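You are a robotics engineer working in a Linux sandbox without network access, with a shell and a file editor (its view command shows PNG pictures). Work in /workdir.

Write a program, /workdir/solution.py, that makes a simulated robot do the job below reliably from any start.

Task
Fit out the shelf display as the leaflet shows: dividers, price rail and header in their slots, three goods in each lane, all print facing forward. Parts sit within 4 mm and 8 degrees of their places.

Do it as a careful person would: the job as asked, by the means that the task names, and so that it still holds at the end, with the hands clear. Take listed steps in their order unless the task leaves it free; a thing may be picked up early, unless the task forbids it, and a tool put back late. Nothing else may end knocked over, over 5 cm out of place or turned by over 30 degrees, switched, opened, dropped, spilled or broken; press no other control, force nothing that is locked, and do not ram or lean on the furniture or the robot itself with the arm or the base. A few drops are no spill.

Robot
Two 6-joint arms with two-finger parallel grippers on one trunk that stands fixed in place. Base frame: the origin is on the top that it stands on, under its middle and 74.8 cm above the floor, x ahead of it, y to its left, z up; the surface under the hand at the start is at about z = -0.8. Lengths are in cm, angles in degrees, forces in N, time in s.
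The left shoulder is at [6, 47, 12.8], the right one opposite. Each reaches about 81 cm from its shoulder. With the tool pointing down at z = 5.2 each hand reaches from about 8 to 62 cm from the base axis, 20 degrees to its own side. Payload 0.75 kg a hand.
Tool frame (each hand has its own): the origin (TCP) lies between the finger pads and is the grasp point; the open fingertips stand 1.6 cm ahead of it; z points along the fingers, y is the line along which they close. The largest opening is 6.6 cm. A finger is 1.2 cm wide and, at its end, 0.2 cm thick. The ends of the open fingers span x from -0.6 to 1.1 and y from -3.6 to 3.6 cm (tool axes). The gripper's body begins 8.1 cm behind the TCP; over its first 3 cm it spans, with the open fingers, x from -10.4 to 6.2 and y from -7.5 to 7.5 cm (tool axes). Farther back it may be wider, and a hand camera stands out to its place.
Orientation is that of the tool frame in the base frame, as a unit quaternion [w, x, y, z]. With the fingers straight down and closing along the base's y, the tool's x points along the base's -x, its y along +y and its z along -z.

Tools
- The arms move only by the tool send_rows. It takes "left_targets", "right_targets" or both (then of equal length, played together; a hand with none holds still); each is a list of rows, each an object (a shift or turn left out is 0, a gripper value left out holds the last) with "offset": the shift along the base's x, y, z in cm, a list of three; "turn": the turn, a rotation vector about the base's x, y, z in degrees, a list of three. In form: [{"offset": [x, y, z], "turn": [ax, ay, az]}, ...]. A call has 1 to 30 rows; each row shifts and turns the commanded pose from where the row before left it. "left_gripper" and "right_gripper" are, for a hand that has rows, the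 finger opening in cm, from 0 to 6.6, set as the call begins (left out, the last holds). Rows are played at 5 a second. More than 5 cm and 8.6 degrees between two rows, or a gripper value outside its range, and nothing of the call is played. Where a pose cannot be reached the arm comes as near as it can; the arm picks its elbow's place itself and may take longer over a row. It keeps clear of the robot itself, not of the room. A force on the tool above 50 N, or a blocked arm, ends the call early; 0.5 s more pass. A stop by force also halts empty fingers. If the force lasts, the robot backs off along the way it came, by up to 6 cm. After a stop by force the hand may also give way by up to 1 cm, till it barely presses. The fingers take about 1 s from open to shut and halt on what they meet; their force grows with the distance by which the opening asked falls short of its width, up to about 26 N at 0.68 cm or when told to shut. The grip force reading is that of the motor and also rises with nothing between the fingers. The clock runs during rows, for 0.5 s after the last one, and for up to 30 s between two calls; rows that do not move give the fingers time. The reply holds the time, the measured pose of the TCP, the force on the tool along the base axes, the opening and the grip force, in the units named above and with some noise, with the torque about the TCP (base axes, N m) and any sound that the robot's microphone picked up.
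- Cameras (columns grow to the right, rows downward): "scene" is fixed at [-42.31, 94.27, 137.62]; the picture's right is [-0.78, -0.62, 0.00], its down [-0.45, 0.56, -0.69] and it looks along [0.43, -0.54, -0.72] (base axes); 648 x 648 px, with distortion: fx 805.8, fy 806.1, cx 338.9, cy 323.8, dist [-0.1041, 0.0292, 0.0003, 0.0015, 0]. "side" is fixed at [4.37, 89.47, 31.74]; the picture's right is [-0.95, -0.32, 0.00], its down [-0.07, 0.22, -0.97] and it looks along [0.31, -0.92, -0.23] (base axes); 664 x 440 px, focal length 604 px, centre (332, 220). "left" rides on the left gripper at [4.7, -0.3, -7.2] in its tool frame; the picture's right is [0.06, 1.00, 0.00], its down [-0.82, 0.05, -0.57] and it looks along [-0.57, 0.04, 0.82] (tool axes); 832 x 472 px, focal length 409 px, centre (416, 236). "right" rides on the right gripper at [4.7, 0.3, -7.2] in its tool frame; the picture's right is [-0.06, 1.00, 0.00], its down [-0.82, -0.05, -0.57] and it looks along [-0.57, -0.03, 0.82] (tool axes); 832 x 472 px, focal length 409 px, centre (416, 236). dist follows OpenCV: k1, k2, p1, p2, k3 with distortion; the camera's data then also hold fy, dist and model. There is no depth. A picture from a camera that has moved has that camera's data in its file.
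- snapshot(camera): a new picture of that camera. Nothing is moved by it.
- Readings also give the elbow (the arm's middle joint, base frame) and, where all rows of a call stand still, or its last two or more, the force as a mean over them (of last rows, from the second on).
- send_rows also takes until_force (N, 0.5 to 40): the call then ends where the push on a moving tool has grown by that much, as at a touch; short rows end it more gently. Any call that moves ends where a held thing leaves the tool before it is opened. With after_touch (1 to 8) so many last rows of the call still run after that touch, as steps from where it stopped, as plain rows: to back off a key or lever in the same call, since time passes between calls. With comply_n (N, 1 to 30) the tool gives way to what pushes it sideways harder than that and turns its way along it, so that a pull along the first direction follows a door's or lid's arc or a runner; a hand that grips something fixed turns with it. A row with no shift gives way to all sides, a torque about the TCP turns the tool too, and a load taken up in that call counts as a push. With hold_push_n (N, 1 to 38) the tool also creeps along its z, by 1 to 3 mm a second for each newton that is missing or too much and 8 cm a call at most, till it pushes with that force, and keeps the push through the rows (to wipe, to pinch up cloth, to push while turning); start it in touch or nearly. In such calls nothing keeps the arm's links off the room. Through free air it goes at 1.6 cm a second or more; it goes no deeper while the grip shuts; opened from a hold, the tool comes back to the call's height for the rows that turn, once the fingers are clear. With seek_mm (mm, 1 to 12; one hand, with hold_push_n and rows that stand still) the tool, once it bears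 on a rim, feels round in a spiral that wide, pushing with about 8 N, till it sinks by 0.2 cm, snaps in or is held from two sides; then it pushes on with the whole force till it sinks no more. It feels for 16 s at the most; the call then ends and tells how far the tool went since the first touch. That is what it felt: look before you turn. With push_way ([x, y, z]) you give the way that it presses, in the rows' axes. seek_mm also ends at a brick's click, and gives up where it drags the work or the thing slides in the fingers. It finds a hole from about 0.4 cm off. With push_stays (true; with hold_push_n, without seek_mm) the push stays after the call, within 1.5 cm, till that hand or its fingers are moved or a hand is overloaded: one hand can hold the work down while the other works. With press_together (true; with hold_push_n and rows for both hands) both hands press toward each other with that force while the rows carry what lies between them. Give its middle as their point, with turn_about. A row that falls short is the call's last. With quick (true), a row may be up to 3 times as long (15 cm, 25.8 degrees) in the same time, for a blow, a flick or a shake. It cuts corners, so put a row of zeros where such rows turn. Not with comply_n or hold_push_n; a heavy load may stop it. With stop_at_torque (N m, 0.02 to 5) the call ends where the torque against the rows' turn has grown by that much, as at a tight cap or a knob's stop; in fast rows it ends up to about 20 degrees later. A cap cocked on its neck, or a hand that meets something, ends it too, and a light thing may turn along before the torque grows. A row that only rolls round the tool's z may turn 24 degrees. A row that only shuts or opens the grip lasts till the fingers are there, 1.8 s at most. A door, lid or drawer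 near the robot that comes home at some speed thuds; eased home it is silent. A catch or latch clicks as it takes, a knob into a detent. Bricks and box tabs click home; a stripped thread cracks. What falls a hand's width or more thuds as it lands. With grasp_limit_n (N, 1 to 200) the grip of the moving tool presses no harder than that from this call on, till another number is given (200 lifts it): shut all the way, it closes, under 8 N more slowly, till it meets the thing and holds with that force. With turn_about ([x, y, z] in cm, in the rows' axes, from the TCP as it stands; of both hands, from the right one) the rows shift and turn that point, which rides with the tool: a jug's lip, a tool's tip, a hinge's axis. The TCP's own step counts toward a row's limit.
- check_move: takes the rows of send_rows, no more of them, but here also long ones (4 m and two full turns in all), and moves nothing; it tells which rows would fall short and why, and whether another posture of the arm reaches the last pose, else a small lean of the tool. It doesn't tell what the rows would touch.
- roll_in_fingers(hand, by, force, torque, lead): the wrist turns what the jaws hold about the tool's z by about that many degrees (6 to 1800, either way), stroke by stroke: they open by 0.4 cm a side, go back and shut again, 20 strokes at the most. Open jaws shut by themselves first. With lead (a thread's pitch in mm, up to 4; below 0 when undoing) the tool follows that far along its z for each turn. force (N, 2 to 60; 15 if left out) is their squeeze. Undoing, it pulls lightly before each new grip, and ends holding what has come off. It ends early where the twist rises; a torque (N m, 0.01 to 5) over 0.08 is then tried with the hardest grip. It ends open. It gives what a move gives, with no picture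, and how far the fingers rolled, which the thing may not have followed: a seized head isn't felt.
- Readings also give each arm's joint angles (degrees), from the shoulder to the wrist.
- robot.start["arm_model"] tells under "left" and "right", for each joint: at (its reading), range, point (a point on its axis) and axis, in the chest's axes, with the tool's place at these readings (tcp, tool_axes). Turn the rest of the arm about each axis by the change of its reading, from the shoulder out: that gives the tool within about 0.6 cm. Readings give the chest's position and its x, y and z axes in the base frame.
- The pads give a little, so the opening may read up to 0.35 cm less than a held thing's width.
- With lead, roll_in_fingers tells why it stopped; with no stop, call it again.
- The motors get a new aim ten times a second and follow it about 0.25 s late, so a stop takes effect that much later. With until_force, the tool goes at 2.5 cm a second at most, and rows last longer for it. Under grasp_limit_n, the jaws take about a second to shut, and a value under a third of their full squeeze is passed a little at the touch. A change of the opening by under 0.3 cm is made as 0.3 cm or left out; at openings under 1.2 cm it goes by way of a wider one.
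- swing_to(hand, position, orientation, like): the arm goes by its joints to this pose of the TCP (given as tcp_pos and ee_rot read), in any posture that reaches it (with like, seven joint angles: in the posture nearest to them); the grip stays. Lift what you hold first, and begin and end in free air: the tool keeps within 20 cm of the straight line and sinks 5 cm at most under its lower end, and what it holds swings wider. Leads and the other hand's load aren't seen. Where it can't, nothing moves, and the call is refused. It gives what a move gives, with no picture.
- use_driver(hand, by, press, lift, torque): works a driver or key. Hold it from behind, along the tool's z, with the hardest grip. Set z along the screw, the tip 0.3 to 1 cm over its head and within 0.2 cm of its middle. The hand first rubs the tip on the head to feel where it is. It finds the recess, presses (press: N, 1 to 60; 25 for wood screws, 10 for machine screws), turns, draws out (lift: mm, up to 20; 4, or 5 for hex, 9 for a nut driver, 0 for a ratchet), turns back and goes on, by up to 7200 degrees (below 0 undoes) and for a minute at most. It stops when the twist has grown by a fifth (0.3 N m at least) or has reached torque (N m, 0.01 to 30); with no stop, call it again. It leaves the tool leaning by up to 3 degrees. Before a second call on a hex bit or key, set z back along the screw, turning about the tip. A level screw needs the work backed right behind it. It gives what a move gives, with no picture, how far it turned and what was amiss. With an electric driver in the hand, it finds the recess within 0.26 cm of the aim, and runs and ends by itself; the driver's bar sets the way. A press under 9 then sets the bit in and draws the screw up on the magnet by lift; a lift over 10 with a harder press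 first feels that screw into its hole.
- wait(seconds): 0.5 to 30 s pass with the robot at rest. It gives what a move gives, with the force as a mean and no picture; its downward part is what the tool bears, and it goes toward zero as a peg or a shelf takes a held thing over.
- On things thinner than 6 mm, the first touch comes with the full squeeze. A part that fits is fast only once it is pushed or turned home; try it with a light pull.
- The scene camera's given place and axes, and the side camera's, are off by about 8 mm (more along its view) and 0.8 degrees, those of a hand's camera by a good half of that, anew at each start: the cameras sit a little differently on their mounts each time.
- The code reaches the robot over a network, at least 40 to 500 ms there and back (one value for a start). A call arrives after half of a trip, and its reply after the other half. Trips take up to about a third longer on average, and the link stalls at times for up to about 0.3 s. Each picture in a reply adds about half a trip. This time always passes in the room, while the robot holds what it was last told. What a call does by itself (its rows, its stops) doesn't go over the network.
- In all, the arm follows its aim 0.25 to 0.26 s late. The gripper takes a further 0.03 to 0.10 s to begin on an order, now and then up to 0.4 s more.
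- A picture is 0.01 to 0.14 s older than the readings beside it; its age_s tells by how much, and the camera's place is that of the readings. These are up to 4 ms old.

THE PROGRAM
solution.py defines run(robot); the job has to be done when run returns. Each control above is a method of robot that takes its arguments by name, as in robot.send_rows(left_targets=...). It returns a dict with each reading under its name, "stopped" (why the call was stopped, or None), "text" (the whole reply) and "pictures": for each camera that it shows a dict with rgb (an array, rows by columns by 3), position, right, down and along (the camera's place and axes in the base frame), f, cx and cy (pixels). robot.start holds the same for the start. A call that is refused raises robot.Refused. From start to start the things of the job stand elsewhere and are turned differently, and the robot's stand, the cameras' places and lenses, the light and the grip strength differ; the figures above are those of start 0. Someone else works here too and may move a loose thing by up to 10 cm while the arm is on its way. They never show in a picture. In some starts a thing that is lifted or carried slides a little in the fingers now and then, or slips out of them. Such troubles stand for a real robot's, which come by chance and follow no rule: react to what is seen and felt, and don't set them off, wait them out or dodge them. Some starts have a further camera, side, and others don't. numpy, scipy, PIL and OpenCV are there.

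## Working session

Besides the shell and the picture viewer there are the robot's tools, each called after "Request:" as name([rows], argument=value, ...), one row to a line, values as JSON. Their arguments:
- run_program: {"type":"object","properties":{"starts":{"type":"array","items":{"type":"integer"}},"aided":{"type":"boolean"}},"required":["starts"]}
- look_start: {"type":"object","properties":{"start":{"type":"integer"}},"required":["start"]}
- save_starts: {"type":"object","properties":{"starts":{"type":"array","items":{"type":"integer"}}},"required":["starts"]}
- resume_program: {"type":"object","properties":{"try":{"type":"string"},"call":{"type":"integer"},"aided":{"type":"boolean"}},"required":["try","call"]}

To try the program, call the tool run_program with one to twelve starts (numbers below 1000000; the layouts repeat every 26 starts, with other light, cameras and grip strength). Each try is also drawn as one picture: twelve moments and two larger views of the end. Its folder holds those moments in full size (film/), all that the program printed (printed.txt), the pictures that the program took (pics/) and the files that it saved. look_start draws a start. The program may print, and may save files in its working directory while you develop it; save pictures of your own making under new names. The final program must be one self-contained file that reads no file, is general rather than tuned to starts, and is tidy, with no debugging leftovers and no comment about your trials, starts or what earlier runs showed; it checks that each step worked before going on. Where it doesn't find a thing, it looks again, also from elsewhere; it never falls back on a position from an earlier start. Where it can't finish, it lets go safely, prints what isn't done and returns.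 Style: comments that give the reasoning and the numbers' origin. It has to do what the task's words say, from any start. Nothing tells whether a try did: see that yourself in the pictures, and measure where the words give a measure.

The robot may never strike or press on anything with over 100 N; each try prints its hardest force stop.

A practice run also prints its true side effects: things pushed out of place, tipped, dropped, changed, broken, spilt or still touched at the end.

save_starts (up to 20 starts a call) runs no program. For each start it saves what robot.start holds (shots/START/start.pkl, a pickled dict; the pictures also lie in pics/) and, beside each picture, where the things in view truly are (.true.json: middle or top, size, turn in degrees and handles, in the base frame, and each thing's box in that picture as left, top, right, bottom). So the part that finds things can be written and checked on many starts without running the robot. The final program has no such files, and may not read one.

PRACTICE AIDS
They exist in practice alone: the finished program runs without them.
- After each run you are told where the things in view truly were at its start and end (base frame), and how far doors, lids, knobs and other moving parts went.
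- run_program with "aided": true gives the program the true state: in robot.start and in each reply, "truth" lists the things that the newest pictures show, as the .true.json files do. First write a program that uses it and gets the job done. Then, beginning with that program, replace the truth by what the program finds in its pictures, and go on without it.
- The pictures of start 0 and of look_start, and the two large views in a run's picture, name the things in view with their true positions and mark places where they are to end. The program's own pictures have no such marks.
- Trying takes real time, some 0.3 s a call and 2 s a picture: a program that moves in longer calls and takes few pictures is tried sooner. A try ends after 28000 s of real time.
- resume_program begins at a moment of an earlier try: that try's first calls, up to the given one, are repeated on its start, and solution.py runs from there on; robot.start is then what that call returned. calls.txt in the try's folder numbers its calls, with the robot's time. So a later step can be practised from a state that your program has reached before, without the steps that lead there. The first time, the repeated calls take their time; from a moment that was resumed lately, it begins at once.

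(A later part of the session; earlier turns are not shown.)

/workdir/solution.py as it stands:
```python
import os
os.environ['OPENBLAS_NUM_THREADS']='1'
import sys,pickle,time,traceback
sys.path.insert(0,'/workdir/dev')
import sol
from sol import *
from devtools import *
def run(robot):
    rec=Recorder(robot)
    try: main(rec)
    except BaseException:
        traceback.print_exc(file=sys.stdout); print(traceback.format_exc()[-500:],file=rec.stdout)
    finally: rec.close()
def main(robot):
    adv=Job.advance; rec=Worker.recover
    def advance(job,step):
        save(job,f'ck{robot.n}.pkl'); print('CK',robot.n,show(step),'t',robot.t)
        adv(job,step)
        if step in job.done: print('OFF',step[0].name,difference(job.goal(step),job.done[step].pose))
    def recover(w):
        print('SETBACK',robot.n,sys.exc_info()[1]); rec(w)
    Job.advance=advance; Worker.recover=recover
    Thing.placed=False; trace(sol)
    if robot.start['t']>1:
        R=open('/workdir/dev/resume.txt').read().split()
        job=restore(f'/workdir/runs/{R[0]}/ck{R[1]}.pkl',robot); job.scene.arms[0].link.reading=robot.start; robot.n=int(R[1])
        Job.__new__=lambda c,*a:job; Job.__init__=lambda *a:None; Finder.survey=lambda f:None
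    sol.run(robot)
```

```bash
cd /workdir/dev; wc -l src/*.py; cat src/k_work.py
```

```text
   155 src/a_geom.py
    81 src/b_solid.py
   291 src/c_arm.py
   141 src/d_view.py
   206 src/e_calib.py
   365 src/f_things.py
    85 src/g_scene.py
   154 src/h_move.py
   253 src/i_find.py
   197 src/j_plan.py
   261 src/k_work.py
   162 src/l_job.py
  2351 total


# ---------------------------------------------------------------------------
# Handling the parts.
# ---------------------------------------------------------------------------

# Grip forces in N. The box is a light carton, so it gets less than the 7 N that dent soft things. Can and bottle
# are firm and heavier, and would swivel in so light a grip. The panels are solid and get all that the fingers have.
SQUEEZE = {BOX: 6, CAN: 18, BOTTLE: 18, **dict.fromkeys(PANELS, 200)}
# Where to try a panel's tabs, across and along the slots, in steps as wide as their bevelled tips forgive.
PROBES = ((0, 0), (0, 0), (0.2, 0), (-0.2, 0), (0, 0.25), (0, -0.25), (0.4, 0), (-0.4, 0),
          *itertools.product((0.2, -0.2), (0.25, -0.25)), (0, 0.5), (0, -0.5))


class Worker:
    def __init__(self, scene, mover):
        self.scene, self.mover = scene, mover

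    def overhead(self, arm, tool):
        """The tool pose straight above `tool` that is higher than the goods, or the highest that the arm can have."""
        scene, tools = self.scene, shift(z=np.arange(22.0)) @ tool
        joints = np.nan_to_num(arm.joints_for(tools))
        rooms = arm.room(joints, scene.obstacles(arm.load), arm.gap)
        possible = np.cumprod((joint_room(joints) > 0) & (rooms > min(rooms[0], 1) - 0.4)).sum()
        centres, radii = hand_balls(tools, arm.gap, arm.load_balls)
        clear = np.minimum((centres[..., Z] - radii).min(-1) - origin(scene.bench)[Z] - BOTTLE.height * scene.scale,
                           room_among(scene.parts(arm.load), centres, radii))
        return tools[min(max(possible - 1, 0), (clear < MARGIN).sum())]

    def come_over(self, arm, tool):
        top = self.overhead(arm, tool)
        self.mover.make_room(arm, blend(tool, top, [0, 0.5, 1]))
        self.mover.go(arm, arm.joints_for(top))

    def rise(self, arm):
        """Lift the hand straight up, slowly as long as it is among other things."""
        start, top = arm.tool, self.overhead(arm, arm.tool)
        if stride(start, top) > 5:
            arm.glide(shift(z=4) @ start, 0.6, free=False)
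        if stride(start, top) > 0:
            arm.glide(top, 1.5, free=False)

    def close_on(self, thing, grip):
        arm, before = grip.arm, grip.arm.gap
        arm.grip(0, grasp_limit_n=SQUEEZE[thing.kind])
        if not arm.grips(grip.width):
            arm.grip(before)
            raise Setback(f"the fingers found no hold on a {thing.kind.name}")
        arm.load, arm.hold = thing, squared(inverse(arm.tool) @ thing.pose, grip.grasp)
        arm.grip_used, arm.tipped = grip, 0.0

    def recover(self):
        """After a setback, feel what the hands still hold and lift them clear."""
        arms = self.scene.arms
        arms[0].link.call("wait", seconds=1.5)  # fingers that have lost their load shut within this time
        for arm in arms:
            if arm.load is not None and not arm.grips(arm.grip_used.width):
                self.scene.lose(arm.load)
                arm.load = None
        for arm in arms:
            with suppress(Setback):
                self.rise(arm)

    def last_look(self, arm, thing):
        """Check from just before the thing that it is still there; this also cancels the arm's own error."""
        view, screens, known = self.mover.snap(arm), self.scene.screens(thing), thing.pose
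        if view.sees(thing.outline(known), screens).mean() > 0.2:
            if thing.fit([view], MEASURED, screens) < 0.9 * thing.least_agreement or apart(thing.pose, known) > 0.9:
                thing.pose = known
                raise Setback(f"a {thing.kind.name} has moved")

    def take(self, thing, grip):
        """Come down over the thing, look at it once more from 3.5 cm above its top, and grip it."""
        arm, tool = grip.arm, thing.pose @ grip.grasp
        # The fingers open so far that they have as much room to the thing as to its neighbours.
        gaps = np.minimum(grip.width + np.array([1.7, 1.25, 0.8]), WIDEST)
        rooms = arm.room(arm.joints_for(np.array([tool] * 3)), self.scene.obstacles(thing), gaps)
        arm.grip(gaps[np.minimum(rooms, (gaps - grip.width) / 2).argmax()])
        self.come_over(arm, tool)
        height = thing.outline(thing.pose)[:, Z].max() + 3.5 - origin(tool)[Z]
        if origin(arm.tool)[Z] > origin(tool)[Z] + height + 1:
            arm.glide(shift(z=height) @ tool, 1.5)
        self.last_look(arm, thing)
        thing.home, tool = thing.pose, thing.pose @ grip.grasp
        way = np.eye(3)[Z] - tool[Z, Y] * tool[:3, Y]  # along the pads, as steeply as can be
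        arm.settle(shift(*way / way[Z] * min(height - 1, origin(arm.tool)[Z] - origin(tool)[Z])) @ tool, within=0.2)
        arm.settle(tool)
        self.close_on(thing, grip)

    def pick(self, thing, grip):
        self.take(thing, grip)
        self.rise(grip.arm)
        if thing.fallen:  # taken off its middle, it may swing down
            self.check_hold(grip.arm)

    def nudge(self, good, grip, goal):
        """Shift a good that stands nearly right. Over so short a way, the arm's own errors cancel."""
        change = goal @ inverse(good.pose)
        self.take(good, grip)
        self.land(grip.arm, change @ good.home)

    def release(self, arm, pose):
        """Open only a little, as the goods in a lane stand about 5 mm apart."""
        gap = arm.grip_used.width + (1.3 if arm.load.kind in PANELS else 0.7)
        arm.load.pose, arm.load = pose, None
        arm.grip(gap)

    def hand_over(self, thing, plan):
        giver, taker = plan.first.arm, plan.second.arm
        tool = plan.station @ inverse(giver.hold)
        self.mover.make_room(giver, tool[None])
        self.mover.go(giver, giver.joints_for(tool))
        self.check_hold(giver)
        self.mover.go(taker, taker.joints_for(thing.pose @ plan.second.grasp @ shift(z=-BACK_OFF)))
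        self.last_look(taker, thing)
        taker.grip(2.0)
        taker.settle(thing.pose @ plan.second.grasp)
        self.close_on(thing, plan.second)
        self.release(giver, thing.pose)
        giver.glide(giver.tool @ shift(z=-BACK_OFF), 0.8, free=False)

    def watch(self, arm, points, tools):
        """Have the other hand look at the arm's load, from where it won't be in the way of these tool poses."""
        thing, other = arm.load, self.scene.other(arm)
        keep_off = [solid.grown(1) for tool in tools for solid in arm.solids(arm.joints_for(tool))]
        front = heading(thing.pose) + 180
        for spread in (50 if thing.kind in GOODS else 180, 180):
            if views := self.mover.look(other, points, (17, 36), elevation=(15, 60), subject=thing, keep_off=keep_off,
                                        azimuth=(front - spread, front + spread)):
                return views
        return []

    def measure_hold(self, arm, views, carried=True):
        """Find how the load sits in the hand. It can slide and swivel between the pads, but do little else."""
        thing, hold = arm.load, squared(arm.hold, arm.grip_used.grasp)
        pads, slides, flat = inverse(hold) @ shift(*PAD), np.array([0, -1.3, 1.3]), thing.kind in PANELS
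        tilt = 0.1 if flat else 0.4  # a sheet lies truer between the pads than a good does
        sunk, free = (likely_steps([0.6, 0.06, 0.6, tilt, swivel, 0.4], pads) for swivel in (0.5, 6))
        sunk[:3, Y] *= 0.15 if flat else 1
        # Mostly a load just sinks a little, so anything else has to fit clearly better. The hand's own camera,
        # which looks along the load, can't tell that alone.
        guesses = [(sunk, shift(z=slides)), (free, shift(y=slides) if flat else shift(z=slides))]
        if carried:  # only on the way can it have swung far
            guesses.append((free, pads @ turn(Y, np.arange(-84, 85, 12)) @ inverse(pads)))
        needed = thing.least_agreement
        for spread, starts in guesses if len(views) > 1 else guesses[:1]:
            thing.pose = arm.tool @ hold
            edges = thing.locate(views, spread, self.scene.screens(thing), starts).edges
            if edges > needed:
                arm.hold, needed = inverse(arm.tool) @ thing.pose, edges + 0.08
        thing.pose = arm.tool @ arm.hold

    def check_hold(self, arm):
        self.measure_hold(arm, [self.mover.snap(arm)] + self.watch(arm, arm.load.outline(arm.load.pose), []))

    def bring(self, arm, goal, entry):
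        """Carry the load to `entry`, above its goal, and measure its hold. Gives the arms that see it."""
        thing, tool = arm.load, goal @ inverse(arm.hold)

        def insist_on_hold():  # or else the hand may no longer fit where it was to go
            if stride(tool, goal @ inverse(arm.hold)) > 3:
                raise Setback(f"the {thing.kind.name} has swivelled in the fingers")

        self.come_over(arm, shift(z=origin(goal)[Z] - origin(entry)[Z]) @ entry @ inverse(arm.hold))
        if thing.kind in GOODS and arm.tipped > 18:  # its weight may have swung it out over what stands below
            self.check_hold(arm)
            insist_on_hold()
        arm.glide(entry @ inverse(arm.hold), 1.5)
        points = np.vstack([thing.outline(thing.pose), thing.outline(goal)])
        views = self.watch(arm, points, [tool, self.overhead(arm, tool)]) + [self.mover.snap(arm)]
        self.measure_hold(arm, views)
        insist_on_hold()
        return [view.arm for view in views]

    def put(self, arm, pose, within=0.12):
        arm.settle(pose @ inverse(arm.hold), origin(arm.hold), within)

    def roomiest(self, good, goal):
        """The pose near `goal` at which the good keeps farthest from its neighbours, as they really stand."""
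        x, y = grid(*[np.linspace(-0.6, 0.6, 13)] * 2)
        skin = place(shift(x, y, 0.5) @ goal, good.kind.shape.edges[::3, :3] * good.scale)
        # Brushing past another good does no harm, while landing on the rim of a panel stops it.
        cramp = sum(np.exp(-solid.distance(skin).min(-1) / 0.25) * (4 if solid.half.min() < 1 else 1)
                    for solid in self.scene.screens(good) if solid.distance(origin(goal)) < 6)
        return (shift(x, y) @ goal)[np.argmin(cramp + 0.3 * (x**2 + y**2))]

    def set_down(self, arm, goal):
        """Stand the load at `goal`. It comes down where there is most room and moves over only at the last."""
        scene, good = self.scene, arm.load
        spot, ahead = self.roomiest(good, goal), -2.0 * scene.display[:2, X] * (apart(goal, scene.display) < 10)
        # Until its hold has been measured, it keeps ahead of the row behind it, or above a row on either side.
        entry = shift(*ahead, 7.5) @ spot
        if room_among(scene.parts(good), good.outline(entry), 0) < 0.3:
            ahead, entry = 0 * ahead, shift(z=good.kind.height * good.scale + 1) @ spot
        self.bring(arm, goal, entry)
        self.put(arm, shift(*0.2 * ahead, 5.8) @ spot, 0.2)  # just over the dividers
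        self.put(arm, shift(z=3.5) @ spot)  # just over the price rail
        self.put(arm, shift(z=0.8) @ spot, 0.5)
        self.land(arm, goal)

    def land(self, arm, goal):
        """Aim while the good still hangs free, then go a little past the touch, so that it is not dropped."""
        self.put(arm, shift(z=0.4) @ goal)
        self.lower(arm, goal, -0.15)
        self.release(arm, goal)
        self.rise(arm)

    def let_down(self, arm):
        """The last resort for a load that has no place to go: lower it onto what lies below, and let go there."""
        tools, solids = shift(z=-np.arange(0, 45, 0.25)) @ arm.tool, self.scene.around(arm)
        joints = np.nan_to_num(arm.joints_for(tools))
        rooms = np.minimum(arm.room(joints, solids, arm.gap), room_among(solids, arm.load.outline(tools @ arm.hold), 0))
        arm.glide(tools[np.argmin((rooms > 0.2) & (joint_room(joints) > 0))], 0.6, free=False)
        self.release(arm, arm.load.pose)
        self.rise(arm)

    def insert(self, arm, goal):
        """Feel for the slots with a panel's tabs and press it home."""
        panel = arm.load
        tab = -panel.kind.bottom * panel.scale
        # It comes down a little aside: a divider ends 1 mm before the back bar, and the others pass the dividers' ends.
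        aside = self.scene.display[:3, X] * (1 if panel.kind is HEADER else -1)
        beside = shift(*0.6 * aside) @ goal @ shift(0.6 * (panel.kind is DIVIDER))
        watchers = self.bring(arm, goal, beside @ shift(z=tab + 1.7))
        # The cameras may misjudge its height by half a tab. Beside the slots the tabs are sure to land on top,
        # so the height that is felt there is the one to count from.
        self.put(arm, beside @ shift(z=tab + 0.6), 0.2)
        self.lower(arm, beside, tab - 0.55)
        goal, landed = goal @ shift(z=difference(goal, panel.pose)[Z] - tab), origin(arm.tool)[Z]
        for misses, spot in enumerate(goal @ shift(*np.transpose(PROBES))):
            arm.glide(shift(z=max(tab + 1 - difference(goal, panel.pose)[Z], 0)) @ arm.tool, 0.5, free=False)
            self.put(arm, shift(*0.45 * aside) @ spot @ shift(z=tab + 0.6), 0.2)
            if misses:  # they may have changed the hold, which shows truly only once the arm no longer presses
                self.measure_again(arm, watchers)
            self.put(arm, spot @ shift(z=tab + 0.35), 0.08)
            self.lower(arm, spot, tab - 0.75)
            if (difference(goal, panel.pose)[Z] < tab - 0.3 and self.press_home(arm, spot, watchers)
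                    and origin(arm.tool)[Z] < landed - tab / 2):
                arm.glide(arm.tool, free=False)
                self.release(arm, panel.pose)
                self.rise(arm)
                return
        raise Setback(f"the tabs of the {panel.kind.name} miss their slots")

    def lower(self, arm, pose, height):
        """Aim the load at this height over `pose`. The arm presses with some 15 N for each cm that it falls short."""
        arm.glide(pose @ shift(z=height) @ inverse(arm.hold), 0.2, free=False)

    def measure_again(self, arm, watchers):
        self.measure_hold(arm, [self.mover.snap(each) for each in watchers], carried=False)

    def press_home(self, arm, goal, watchers):
        """Press the panel down until the cameras see it seated; tells whether its tabs are well in."""
        panel = arm.load
        for press in (0.5, 0.8):  # a harder press would only slide it in the fingers
            self.lower(arm, goal, -press)
            self.measure_again(arm, watchers)
            standing_out = (panel.outline(panel.pose) - panel.outline(goal))[:, Z].max()
            if standing_out < 0.25:
                break
        return standing_out < 0.6
```

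```bash
cd /workdir/dev; cat src/l_job.py; cat ed.py; cat build.py
```

```text
# ---------------------------------------------------------------------------
# The job, in the leaflet's order.
# ---------------------------------------------------------------------------

ROWS = (5.13, 0.0, -5.13)  # three goods share a divider's length
# The leaflet has the bottles on the left, the cans in the middle and the boxes on the right.
# The can goes in last in each row: the fingers reach it over its lower neighbours, but not them past it.
LANES = ((BOX, -LANE), (BOTTLE, LANE), (CAN, 0.0))
# Each step: the kind of part, then x, y, z and heading of its place in the display.
STEPS = ([(DIVIDER, 0, y, 0, 90) for y in DIVIDER_LINES] + [(RAIL, RAIL_LINE, 0, 0, 0)]
         + [(kind, x, y, 0, 0) for x in ROWS for kind, y in LANES] + [(HEADER, HEADER_LINE, 0, BACK_BAR_HEIGHT, 0)])
ROUNDS = 24  # a step takes two or three rounds of looking and acting when all goes well


class Job:
    def __init__(self, robot):
        link = Link(robot)
        self.scene = Scene([Arm(link, "left"), Arm(link, "right")])
        self.mover, self.planner = Mover(self.scene), Planner(self.scene)
        self.finder, self.worker = Finder(self.scene, self.mover), Worker(self.scene, self.mover)
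        self.done = {}  # the part that each finished step has put in place
        self.misses = Counter()  # how often each step's part was found a little off its place
        self.reviewed = False  # whether all goods have been looked over since anything was last handled

    def goal(self, step):
        return self.scene.display @ shift(*np.multiply(step[1:4], self.scene.scale)) @ turn(Z, step[4])

    def error(self, thing, step):
        """How far the thing is off its place, as a share of the 4 mm and 8 degrees allowed."""
        off = difference(self.goal(step), thing.pose) * [1, 1, 0.5, 1, 1, 1]  # heights are measured half as well
        return max(norm(off[:3]) / 0.4, norm(off[3:]) / 8)

    def in_place(self, thing, step):
        """Whether the thing can be left as it stands.

        The measuring is itself good to a millimetre, so goods get half of what is allowed at
        first, and more each time that shifting them has not helped. Panels are set by their slots.
        """
        share = (0.95 if thing.kind in PANELS else 0.5) + 0.05 * self.misses[step] + 0.15 * (step in self.done)
        return thing in self.scene.things and self.error(thing, step) < share

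    def loads(self):
        return [thing for thing in self.scene.things if self.scene.holder(thing)]

    def spares(self, *kinds):
        return [thing for thing in self.scene.things if thing.kind in kinds and thing not in self.done.values()]

    def choose(self, kind, goal):
        spares = [load for load in self.loads() if load.kind is kind] or self.spares(kind)
        for thing in spares:
            if thing.fallen or apart(thing.pose, goal) < 3 or len(spares) == 1:
                return thing
        return min(spares, key=lambda thing: self.planner.plan(thing, goal).cost)

    def convey(self, thing, goal):
        """Take the thing one stage on its way to `goal`: pick it up, hand it over, or put it down."""
        plan, arm = self.planner.plan(thing, goal), self.scene.holder(thing)
        if not np.isfinite(plan.cost):
            raise Setback(f"there is no way to get a {thing.kind.name} to its place")
        end = thing.pose if arm is None else goal if plan.second is None else plan.station
        nearly = plan.second is None and stride(thing.pose, goal) < 6 and apart(thing.pose, goal) < 1.5
        self.reviewed = False
        try:
            if arm is None and thing.kind in GOODS and nearly:
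                self.worker.nudge(thing, plan.first, goal)
            elif arm is None:
                self.worker.pick(thing, plan.first)
            elif thing.kind in GOODS:
                self.worker.set_down(arm, end)
            elif plan.second is None:
                self.worker.insert(arm, end)
            else:
                self.worker.hand_over(thing, plan)
        except Setback:
            self.planner.failures.append((plan.first.arm, end @ plan.first.grasp))
            raise

    def advance(self, step):
        """Check whether the step is done, and if not, bring its part a stage nearer to its place."""
        goal = self.goal(step)
        thing = self.choose(step[0], goal)
        for load in self.loads():
            wanted = load is thing and np.isfinite(self.planner.plan(load, goal).cost)
            return self.convey(load, goal) if wanted else self.put_away(load)
        self.finder.inspect(thing)
        if self.in_place(thing, step):
            self.done[step], thing.placed = thing, True
            return
        self.misses[step] += apart(thing.pose, goal) < 1
        self.finder.catch_up()
        if self.error(thing, step) > 1 and (good := self.planner.blocker(thing, goal, self.spares(*GOODS))):
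            self.finder.inspect(good)
            siding = self.planner.siding(good, good.pose, thing.pose, goal)
            self.convey(good, siding)
            self.convey(good, siding)
        else:
            self.convey(thing, goal)

    def put_away(self, load):
        """Take a load a stage back: a panel to where it came from, a good to a free spot."""
        self.convey(load, load.home if load.kind in PANELS else self.planner.siding(load))

    def next_step(self):
        """The first step that is not done, or None. One whose part has been pushed out of place is to be done again."""
        if not self.loads():
            if len(self.done) >= len(STEPS) - 1 and not self.reviewed:  # before the header is in the way, and after
                self.finder.review()
                self.reviewed = True
            self.finder.catch_up()
            self.done = {step: thing for step, thing in self.done.items() if self.in_place(thing, step)}
        return next((step for step in STEPS if step not in self.done), None)

    def persist(self, action, *arguments):
        """Try the action again after each setback, four times at most."""
        for _ in range(3):
            try:
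                return action(*arguments)
            except Setback:
                self.worker.recover()
        return action(*arguments)

    def fit_out(self):
        self.persist(self.finder.survey)
        rounds, trouble = Counter(), "a part does not stay in its place"
        while rounds[len(self.done)] < ROUNDS:
            rounds[len(self.done)] += 1
            try:
                if (step := self.next_step()) is None:
                    return
                self.advance(step)
            except Setback as setback:
                trouble = setback
                self.worker.recover()
        raise Setback(trouble)

    def empty_hands(self):
        for _ in range(3):  # a panel may have to change hands on the way
            for load in self.loads():
                self.put_away(load)

    def leave(self):
        """End with empty hands, high and clear of the display."""
        with suppress(Setback):
            self.persist(self.empty_hands)
        for arm in self.scene.arms:
            with suppress(Setback):
                if arm.load is not None:
                    self.worker.let_down(arm)
                self.persist(self.mover.park, arm)


def run(robot):
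    job = Job(robot)
    try:
        job.fit_out()
        print("The display is fitted out.")
    except Setback as trouble:
        left = Counter(step[0].name for step in STEPS if step not in job.done)
        print(f"Stopped, as {trouble}. Not in place:", ", ".join(f"{count} x {name}" for name, count in left.items()))
    job.leave()
def sub(f,a,b):
    import glob
    f=glob.glob(f'/workdir/dev/src/{f}*.py')[0] if len(f)<3 else f
    s=open(f).read(); assert s.count(a)==1,(f,a,s.count(a)); open(f,'w').write(s.replace(a,b))
def between(f,a,z,b):
    import glob
    f=glob.glob(f'/workdir/dev/src/{f}*.py')[0] if len(f)<3 else f
    s=open(f).read(); assert s.count(a)==1,(f,a,s.count(a)); i=s.index(a); j=s.index(z,i+1) if z else len(s); open(f,'w').write(s[:i]+b+s[j:])
"""build.py [dev-main]: concatenates src into dev/builds/bNNN.py and writes solution.py"""
import sys,glob,os,hashlib
src=''.join(open(f).read() for f in sorted(glob.glob('/workdir/dev/src/*.py')))
open('/workdir/dev/sol.py','w').write(src)
if len(sys.argv)>1:
    if sys.argv[1]=='-': sys.exit()
    open('/workdir/solution.py','w').write(open('/workdir/dev/shim.py').read()+open(sys.argv[1]).read())
else: open('/workdir/solution.py','w').write(src)
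print(src.count('\n'),'lines')
```

```bash
cd /workdir/dev; cat src/c_arm.py
```

```text
# ---------------------------------------------------------------------------
# The arms: their shape, their limits, and how to get soft joints with friction
# to where they are wanted.
# ---------------------------------------------------------------------------

WIDEST = 6.6
PAD = np.array([0.35, 0, 0.7])  # the middle of the pads in tool axes, between the TCP and the fingertips
# Inside the joints' ranges, and away from the stretched elbow and the straight wrist.
JOINT_LOW = np.array([-172, -100, 26, -172, 12, -172])
JOINT_HIGH = np.array([172, 66, 172, 172, 123, 172])

# Blocks around the arm, measured in pictures from the other hand: link, x, y and z range.
ARM_BLOCKS = [(0, (-2, 2), (-2, 2), (8, 30)),                  # upper arm
              (0, (1.5, 8), (-5, 5), (28, 32)),                # elbow
              (1, (-3, 3), (-3, 3), (2, 32)),                  # forearm
              (2, (-3.2, 3.2), (-3.2, 3.2), (-22, -13)),       # wrist
              (2, (-11.7, 1.7), (-2.4, 2.4), (-13.7, -9.3)),   # motor and bracket
              (2, (-2.8, 2.6), (-7.5, 7.5), (-10, -7.5)),      # the fingers' runner
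              (2, (2.5, 7), (-1.5, 1.5), (-9.8, -6.8))]        # camera
# Cross sections of a finger: z, its x range, and its y range counted from the pad.
FINGER_SECTIONS = np.array([(1.58, -0.15, 1.1, 0.0, 0.2), (-3.7, -2.2, 2.6, 0.3, 2.6), (-7.0, -2.3, 2.7, 0.3, 2.7)])


def finger_points():
    """Points along the long edges of the finger on the +y side."""
    sections = np.vstack([np.linspace(*FINGER_SECTIONS[:2], 8), np.linspace(*FINGER_SECTIONS[1:], 3)[1:]])
    return np.array([(x, y, z) for z, back, front, inner, outer in sections for x, y in
                     ((back, inner), (back, outer), ((back + front) / 2, outer), (front, outer), (front, inner))])


LINK_SOLIDS = [[Solid.spanning(np.eye(4), *ranges) for on, *ranges in ARM_BLOCKS if on == link] for link in range(3)]
LINK_BALLS = [np.vstack([solid.balls() for solid in solids]) for solids in LINK_SOLIDS]
SHOULDER = Solid.spanning(np.eye(4), (-3.5, 3.5), (-5.5, 5.5), (-4, 30), 2.0)
FINGER_POINTS = finger_points()


def hand_balls(tool, gap, load=None):
    """Centres and radii of the balls around the hand, and around a load whose balls are given in tool axes."""
    body = LINK_BALLS[2] if load is None else np.vstack([LINK_BALLS[2], load])
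    finger = FINGER_POINTS + np.multiply.outer(gap, [[0, 0.5, 0]])
    centres = np.concatenate([place(tool, part) for part in (body[:, :3], finger, finger * [1, -1, 1])], -2)
    return centres, np.pad(body[:, 3], (0, 2 * len(FINGER_POINTS)))


def hand_solids(tool, gap):
    solids = [solid.moved(tool) for solid in LINK_SOLIDS[2]]
    sections = np.vstack([np.linspace(*FINGER_SECTIONS[:2], 4), FINGER_SECTIONS[2]])
    for side, (thin, (z, back, front, _, outer)) in itertools.product((1, -1), zip(sections, sections[1:])):
        across = sorted((side * gap / 2, side * (gap / 2 + outer)))
        solids.append(Solid.spanning(tool, (back, front), across, (z, thin[0])))
    return solids


def outreach(joints):
    """How far upper arm and forearm reach out sideways, as shares of their lengths."""
    return np.sin(np.radians(np.stack([joints[..., 1] + UPPER_SLANT, joints[..., 1] + joints[..., 2]], -1)))


def joint_room(joints):
    """How many degrees the joints keep from their limits; below zero where they can't be had."""
    # With the hand rolled far round, its bracket meets the forearm before the wrist's own limit.
    bracket = JOINT_HIGH[4] - 0.6 * (np.abs(joints[..., 5]) - 125) - joints[..., 4]
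    # Right over the shoulder, the wrist's place no longer tells the robot which way the arm is to face.
    outward = 60 * (outreach(joints).sum(-1) - 0.25)
    room = np.min([np.minimum(joints - JOINT_LOW, JOINT_HIGH - joints).min(-1), bracket, outward], 0)
    return np.nan_to_num(room, nan=-90.0)


def eased(length, top_speed):
    """Shares of the way at which the rows end, with a gentle start and stop."""
    steps = np.arange(int(length / top_speed) + 3) + 1.0
    steps = np.minimum(np.minimum(steps, steps[::-1]), 3)
    return np.cumsum(steps) / steps.sum()


class Setback(Exception):
    """A step did not go as meant; the job looks again and goes on from what it finds."""


class Lag:
    """How far each joint's aim has to lead it: by its friction, plus a part that weight takes up.

    Both are tracked by a Kalman filter, from where the joints come to rest after each move.
    """

    def __init__(self):
        # In degrees: friction as it shows in the readings when a move is reversed, the elbow's sag, and their scatter.
        self.usual = np.array([0.3, 0.62, 0.4, 0.2, 0.12, 0.3])
        self.values = np.array([self.usual, [0, 0, -0.5, 0, 0, 0]]).T
        self.jitter = np.array([0.06, 0.08, 0.13, 0.2, 0.25, 0.25])
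        self.doubt = np.array([np.diag([0.3 * friction, 0.5]) ** 2 for friction in self.values[:, 0]])

    def lead(self, push, path):
        # At the shoulder, sag and friction both grow with the moment of the outstretched arm.
        moment = outreach(path) @ [0.92, 0.6]
        lead = self.values[:, 0] * push + self.values[:, 1]
        lead[:, 1] += 0.7 * (np.abs(moment) - 1) * self.values[1, 0] * push[:, 1] - 1.1 * moment
        return lead

    def unsettle(self, degrees):
        """Allow for a change of posture or load, which tells most on the shoulder and then on the elbow."""
        self.doubt += np.diag([0.3 * degrees, degrees]) ** 2 * np.array([0.1, 1, 0.3, 0.1, 0.1, 0.1])[:, None, None]

    def learn(self, push, short_by, elbow):
        # The robot meets its aim to a millimetre, which takes more degrees the straighter the elbow is.
        jitter = self.jitter / np.sin(np.radians(elbow - UPPER_SLANT) / 2) ** np.array([0, 1, 1, 0, 0.5, 0])
        terms = np.c_[push, np.ones(6)] * (np.abs(push[:, None]) > 0.9)
        spread = np.einsum("jab,jb->ja", self.doubt, terms)
        gain = spread / ((terms * spread).sum(1) + jitter**2)[:, None]
        self.values += gain * np.clip(short_by, -1, 1)[:, None]
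        self.values[:, 0] = np.clip(self.values[:, 0], 0.4 * self.usual, 1.7 * self.usual)
        self.doubt -= gain[:, :, None] * spread[:, None]


class Link:
    """The robot together with its newest readings, which hold for both arms."""

    def __init__(self, robot):
        self.robot, self.reading = robot, robot.start

    def call(self, name, **arguments):
        try:
            self.reading = getattr(self.robot, name)(**arguments)
        except self.robot.Refused as refusal:
            raise Setback(f"the robot refused {name}: {refusal}") from refusal


class Arm:
    def __init__(self, link, side):
        self.link, self.side = link, side
        self.shoulder = np.array([6, 47 if side == "left" else -47, 12.8])  # from the robot's description
        start = link.robot.start
        self.lens = Lens(start["pictures"][side])
        self.aim = shift(*self.read("tcp_pos"))  # the robot's commanded pose, in its own terms
        self.aim[:3, :3] = Rotation.from_matrix(np.transpose(start["arm_model"][side]["tool_axes"])).as_matrix()
        self.aim_known = False
        self.given_mount = inverse(self.aim) @ picture_pose(start["pictures"][side])
        self.drawn = np.array([shift(*self.shoulder), shift(), shift(ELBOW_STEP, 0, UPPER_ARM), shift(z=FOREARM),
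                               shift(), shift(), self.given_mount])
        self.assume(np.zeros((7, 6)))
        self.lag = Lag()
        self.load = self.hold = self.grip_used = None  # what it holds, that thing's pose in the tool's frame, and how
        self.tipped = 0.0  # by how many degrees at most the load has leaned since it was taken

    def read(self, name):
        return self.link.reading[f"{self.side}_{name}"]

    @property
    def read_tool(self):
        pose = shift(*self.read("tcp_pos"))
        pose[:3, :3] = Rotation.from_quat(np.roll(self.read("ee_rot"), -1)).as_matrix()
        return pose

    @property
    def joints(self):
        # The tool's pose is given to more digits than the joint angles are.
        return drawn_joints(self.shoulder, self.read_tool)

    @property
    def tool(self):
        return self.tool_at(self.joints)

    @property
    def gap(self):
        return self.read("finger_gap")

    @property
    def pressed(self):
        """Whether the force reading is beyond what the joints' friction alone shows in free air."""
        force = self.read("force")
        return force[Z] > 6 or norm(force[:2]) > 12

    @property
    def load_balls(self):
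        return None if self.load is None else self.load.balls(self.hold)

    def grips(self, width):
        """Whether the shut fingers have something this wide between them; the pads give by 1 to 3 mm."""
        return self.gap > 0.1 and abs(self.gap + 0.15 - width) < 0.55

    def assume(self, flaws):
        """Take the seats of the six joints and the camera to be off by these shifts and turns."""
        self.flaws = flaws
        *self.seats, self.mount = self.drawn @ [motion(flaw) for flaw in flaws]

    def tool_at(self, joints):
        return link_poses(self.seats, joints)[2]

    def joints_for(self, tool, passes=2):
        """The joint readings at which the tool truly has this pose."""
        drawn = drawn_joints(self.shoulder, tool)
        joints = drawn - self.flaws[range(6), JOINT_AXES]
        for _ in range(passes):
            joints += wrap(drawn - drawn_joints(self.shoulder, self.tool_at(joints)))
        return joints

    def rooms(self, joints, solids, gap, load=None):
        """The least gaps that upper arm, forearm and hand keep from the solids, and the hand from its own shoulder."""
        *links, tool = link_poses(self.seats, joints)
        upper, fore = (room_among(solids, place(link, balls[:, :3]), balls[:, 3])
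                       for link, balls in zip(links, LINK_BALLS))
        centres, radii = hand_balls(tool, gap, load)
        # The upper arm strays a third as far from its path as the hand does, so its room counts threefold.
        return np.stack([3 * upper, fore, room_among(solids, centres, radii),
                         room_among([SHOULDER], place(inverse(links[0]), centres), radii)], -1)

    def room(self, joints, solids, gap, load=None):
        return self.rooms(joints, solids, gap, load).min(-1)

    def solids(self, joints=None, gap=None):
        *links, tool = link_poses(self.seats, self.joints if joints is None else joints)
        return ([solid.moved(link) for link, solids in zip(links, LINK_SOLIDS) for solid in solids]
                + hand_solids(tool, self.gap if gap is None else gap))

    def reset_aim(self):
        """Rows count from the commanded pose, which no reading gives; an absolute move makes it known."""
        aim = shift(z=0.5) @ self.read_tool
        orientation = np.roll(Rotation.from_matrix(aim[:3, :3]).as_quat(), 1)
        self.link.call("swing_to", hand=self.side, position=origin(aim).tolist(),
                       orientation=orientation.tolist(), like=self.read("joint angles"))
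        self.aim, self.aim_known = aim, True

    def send(self, aims, gap=None, **options):
        """Play rows that take the robot's commanded pose through `aims`."""
        # Out of a press, the commanded pose may have more than a row's length to come back.
        aims = [*blend(self.aim, aims[0], np.linspace(0, 1, int(stride(self.aim, aims[0]) / 4.5) + 2)[1:]), *aims[1:]]
        rows = [{"offset": (origin(after) - origin(before)).tolist(), "turn": rotation_between(before, after).tolist()}
                for before, after in zip([self.aim, *aims], aims)]
        if gap is not None:
            options[f"{self.side}_gripper"] = float(np.clip(gap, 0, WIDEST))
        for first in range(0, len(rows), 30):  # as many as a call takes
            self.link.call("send_rows", **{f"{self.side}_targets": rows[first:first + 30]}, **options)
            self.aim = aims[:first + 30][-1]
            if self.load is not None:
                self.load.pose = self.tool @ self.hold
            # After a stop, or rows that fell short, the robot counts on from about where the tool is.
            if self.link.reading["stopped"] or "as far as the arm can" in self.link.reading["text"]:
                self.aim, self.aim_known = self.read_tool, False
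                raise Setback(f"the {self.side} arm stopped: {self.link.reading['stopped'] or 'out of reach'}")

    def play(self, path, free=True):
        """Take the joints through `path`, a row each; `free` says that nothing will be touched."""
        if joint_room(path).min() < min(joint_room(self.joints), 0) - 2:
            raise Setback(f"the {self.side} arm cannot reach that far")
        start = self.joints
        steps = np.diff(np.vstack([start, path]), axis=0)
        # A joint with next to nothing to do is left in the middle of its friction band.
        push = np.clip(steps * len(path) / self.lag.jitter, -1, 1)
        aims = link_poses(self.drawn, path + self.lag.lead(push, path))[2]
        if self.load is not None:
            self.tipped = max(self.tipped, lean(self.tool_at(path) @ self.hold).max())
        self.send([*aims, aims[-1], aims[-1]])  # two still rows let it come to rest before it is read
        self.lag.unsettle(0.02 + 0.01 * norm(steps.sum(0)[1:5]))
        if free and not self.pressed:
            stuck = np.abs(self.joints - start) < 0.02  # such a joint lacks more than its short way tells
            self.lag.learn(push[-1], path[-1] - self.joints + 0.12 * stuck * push[-1], path[-1, 2])

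    def sweep(self, joints, speed):
        """Go straight in joint space, `speed` cm a row at most."""
        if not self.aim_known:
            with suppress(Setback):
                self.reset_aim()
        start = self.joints
        tools = self.tool_at(np.linspace(start, joints, 9))
        length = 8 * stride(tools[:-1], tools[1:]).max()
        self.play(start + eased(length, speed)[:, None] * (joints - start))

    def glide(self, tool, speed=1.0, free=True):
        """Take the tool along a straight line."""
        self.play(self.joints_for(blend(self.tool, tool, eased(stride(self.tool, tool), speed))), free)

    def settle(self, tool, point=(0, 0, 0), within=0.1):
        """Glide to `tool`, and mend what is left until `point`, which rides with it, is in place."""
        lag, misses = copy.deepcopy(self.lag), []
        while len(misses) < 6:
            misses.append((place(self.tool, [point]) - place(tool, [point])) * [1, 1, 0.6])
            if (norm(misses[-1]) < within * (0.9 + 0.1 * len(misses))
                    and norm(rotation_between(self.tool, tool)) < 0.7 + 3 * within):
                return
            # In free air mending moves end within 2 mm or so, now on this side and now on that.
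            lasting = min(norm(np.mean(misses[-3:], 0)), norm(misses[-1])) if len(misses) > 3 else 0
            if lasting > 0.6 or self.pressed and (lasting > 0.25 or len(misses) > 1 and norm(misses[-1]) > 0.6):
                self.lag = lag
                raise Setback(f"something holds the {self.side} hand up")
            self.glide(tool)

    def grip(self, gap, **options):
        self.send([self.aim], gap, **options)
        self.lag.unsettle(0.2)  # a load may have come or gone
```

```bash
cd /workdir/dev; cat t54.py; cat m_all.py; cat jd.py; cat ju.py; ls ../runs | tail -30; df -h /workdir | tail -1
```

```text
"""hand's sinking from touch-down to seat, and what the inspection then measures"""
from rp import *
from collections import defaultdict
S=defaultdict(list);O=defaultdict(list);Pr=defaultdict(list)
for pre in sys.argv[1:]:
  for d in sorted(glob.glob(f'/workdir/runs/{pre}_*')):
    R=Run(os.path.basename(d)); L=open(d+'/out.txt').read().split('\n'); low=[]
    for l in L:
        m=re.match(r' *\d+-(\d+) +lower (\w+) <.*?> ([-\d.]+)',l)
        if m: r=R.reading(int(m[1])); low.append((r[m[2]+'_tcp_pos'][2],r[m[2]+'_force'][2],float(m[3])))
        if re.match(r' *\d+-\d+ +bring',l): low=[]
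        m=re.match(r' *\d+-\d+ +convey (div|pri|hea)',l)
        if m and len(low)>2 and 'None' in l:
            (low[0][0]-low[-1][0]<(2.6 if m[1]=='hea' else .97)) and print(d[14:],l[:30],low[:1],low[-3:]); S[m[1]].append(low[0][0]-low[-1][0]); p=[low[0][0]-x[0] for x in low[1:] if abs(x[2]-low[1][2])<1e-3]; Pr[m[1]+' in'].append(p[-1]); Pr[m[1]+' miss']+=p[:-1]; low=[]
        m=re.match(r'OFF (div|pri|hea).* \[(.*)\]',l)
        if m: O[m[1]].append(np.array(m[2].split(),float))
for k in S: print(k,len(S[k]),np.quantile(S[k],[0,.05,.5,.95,1]),'OFF mean',np.mean(O[k],0),'sd',np.std(O[k],0),'max',np.abs(O[k]).max(0))
for k in sorted(Pr): print(k,len(Pr[k]),np.quantile(Pr[k],[0,.05,.25,.5,.75,.95,1]))
def main(robot):
    adv=Job.advance; rec=Worker.recover
    def advance(job,step):
        save(job,f'ck{robot.n}.pkl'); print('CK',robot.n,show(step),'t',robot.t)
        adv(job,step)
        if step in job.done: print('OFF',step[0].name,difference(job.goal(step),job.done[step].pose))
    def recover(w):
        print('SETBACK',robot.n,sys.exc_info()[1]); rec(w)
    Job.advance=advance; Worker.recover=recover
    Thing.placed=False; trace(sol)
    if robot.start['t']>1:
        R=open('/workdir/dev/resume.txt').read().split()
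        job=restore(f'/workdir/runs/{R[0]}/ck{R[1]}.pkl',robot); job.scene.arms[0].link.reading=robot.start; robot.n=int(R[1])
        Job.__new__=lambda c,*a:job; Job.__init__=lambda *a:None; Finder.survey=lambda f:None
    sol.run(robot)
"""jd.py PREFIX: judge runs by the truth in their logs (aided), list setbacks"""
from rp import *
import collections
for d in sorted(glob.glob(f'/workdir/runs/{sys.argv[1]}_*'),key=lambda d:int(d.split('start')[-1].split('_')[0])):
    if not os.path.exists(d+'/log.pkl'): print(d,'no log'); continue
    R=Run(os.path.basename(d)); out=open(d+'/out.txt').read(); s=''
    if R.cks and 'fitted out' in out and R.log[max(R.log)][2].get('truth') is not None:
        j=R.job(9999); S=j.scene; P=[];Q=[];A=[];K=[]
        for st in STEPS:
            g=j.goal(st); c=place(g,[[0,0,(st[0].bottom+st[0].height)/2*S.scale]])[0]
            for n in sorted(R.log,reverse=True):
                T=[t for t in R.truth(n,st[0].name) if norm(c-t['centre'])<2.2]
                if T: break
            P.append(c);Q.append(T[0]['centre']);A.append(max(abs(wrap(T[0]['yaw']+90-heading(g))),T[0]['tilt'])); K.append(st[0])
        P=np.array(P);Q=np.array(Q); pan=np.array([k in PANELS for k in K])
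        G=motion(least_squares(lambda x:((place(motion(x),P)-Q)*np.where(pan[:,None],1,[0,0,1])).ravel(),np.zeros(6),loss='cauchy',f_scale=.07).x)
        E=norm(place(G,P)-Q,axis=1); k=np.argsort(-E)[:3]
        s='worst '+' '.join(f'{K[i].name[:3]}{i}:{E[i]:.2f}' for i in k) + str(((Q-place(G,P))[k[0]]@S.display[:3,:3]).round(2))+f' ang {max(A):.0f}({K[int(np.argmax(A))].name[:3]})'
    notes=collections.Counter(); first={}
    for n,(name,a,r) in R.log.items():
        for l in r['text'].split('\n'):
            if l and not re.match(r'(t:|left_|right_|chest|.*joints allow|taken|hardest|stops so|heard: .*click)',l):
                k=re.sub(r'.*\(row \d+: |; short.*|; the comm.*|stopped in row \d+','',l)[:80]; notes[k]+=1; first.setdefault(k,n)
    sb=collections.defaultdict(list)
    for n,w in re.findall(r'^SETBACK (\d+) (.{0,60})',out,re.M): sb[w].append(int(n))
    print('==',os.path.basename(d),'DONE' if 'fitted out' in out else 'CRASH' if 'Traceback' in out else 'FAIL',s,re.findall(r'^calls \d+',out,re.M))
    for w,n in sb.items(): print('    SB',w,n[:4],len(n) if len(n)>4 else '')
    for w,n in notes.items(): print('    note',first[w],w,n)
"""ju.py: judge end lists on stdin: name then 15 x (x y z turn)"""
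import sys,numpy as np
from scipy.optimize import least_squares
from sol import DIVIDER_LINES,RAIL_LINE,HEADER_LINE,ROWS,LANE
for l in sys.stdin:
    if not l.strip(): continue
    n,*v=l.replace(',',' ').replace(';',' ').split(); v=np.array(v,float).reshape(15,4)
    d=v[:4][np.argsort(v[:4,1])]; P=np.array([(0,y) for y in sorted(DIVIDER_LINES)]+[(RAIL_LINE,0),(HEADER_LINE,0)]); Q=np.vstack([d,v[4:6]])
    def f(p,P): c,s=np.cos(p[2]),np.sin(p[2]); return p[3]*np.asarray(P)@np.array([[c,s],[-s,c]])+p[:2]
    p=least_squares(lambda p:(f(p,P)-Q[:,:2]).ravel(),[*d[:,:2].mean(0),0,1],loss='cauchy',f_scale=.07).x; a=np.degrees(p[2])
    pe=np.linalg.norm(f(p,P)-Q[:,:2],axis=1); E=[];used=set()
    for k,y in enumerate([LANE]*3+[0]*3+[-LANE]*3):
        e=np.linalg.norm(f(p,[(x,y) for x in ROWS])-v[6+k,:2],axis=1); E.append(e.min()); used.add((y,e.argmin()))
    top=np.median(v[6:,2]-p[3]*np.repeat([7.1,6,5],3))
    dz=v[:,2]-top-p[3]*np.array([1.95]*4+[.85,9]+[7.1]*3+[6]*3+[5]*3)
    A=np.r_[(v[:4,3]-a+90)%180-90,(v[4:,3]+90-a+180)%360-180]
    print(n,f'scale {p[3]:.3f} places {len(used)} panels {pe.max()*10:.1f} mm goods',(np.array(E)*10).round(1),f'dz {np.abs(dz).max()*10:.1f}@{np.abs(dz).argmax()} turn {np.abs(A).max():.0f}@{np.abs(A).argmax()}')
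034_start72
034_start73
034_start74
034_start75
034_start76
034_start77
035_start78
035_start79
035_start80
035_start81
035_start82
035_start83
035_start84
035_start85
035_start86
035_start87
035_start88
035_start95
036_start100
036_start69
036_start84
036_start89
036_start91
036_start92
036_start93
036_start94
036_start96
036_start97
036_start98
036_start99
/dev/vda        252G   11G   71G  14% /
```

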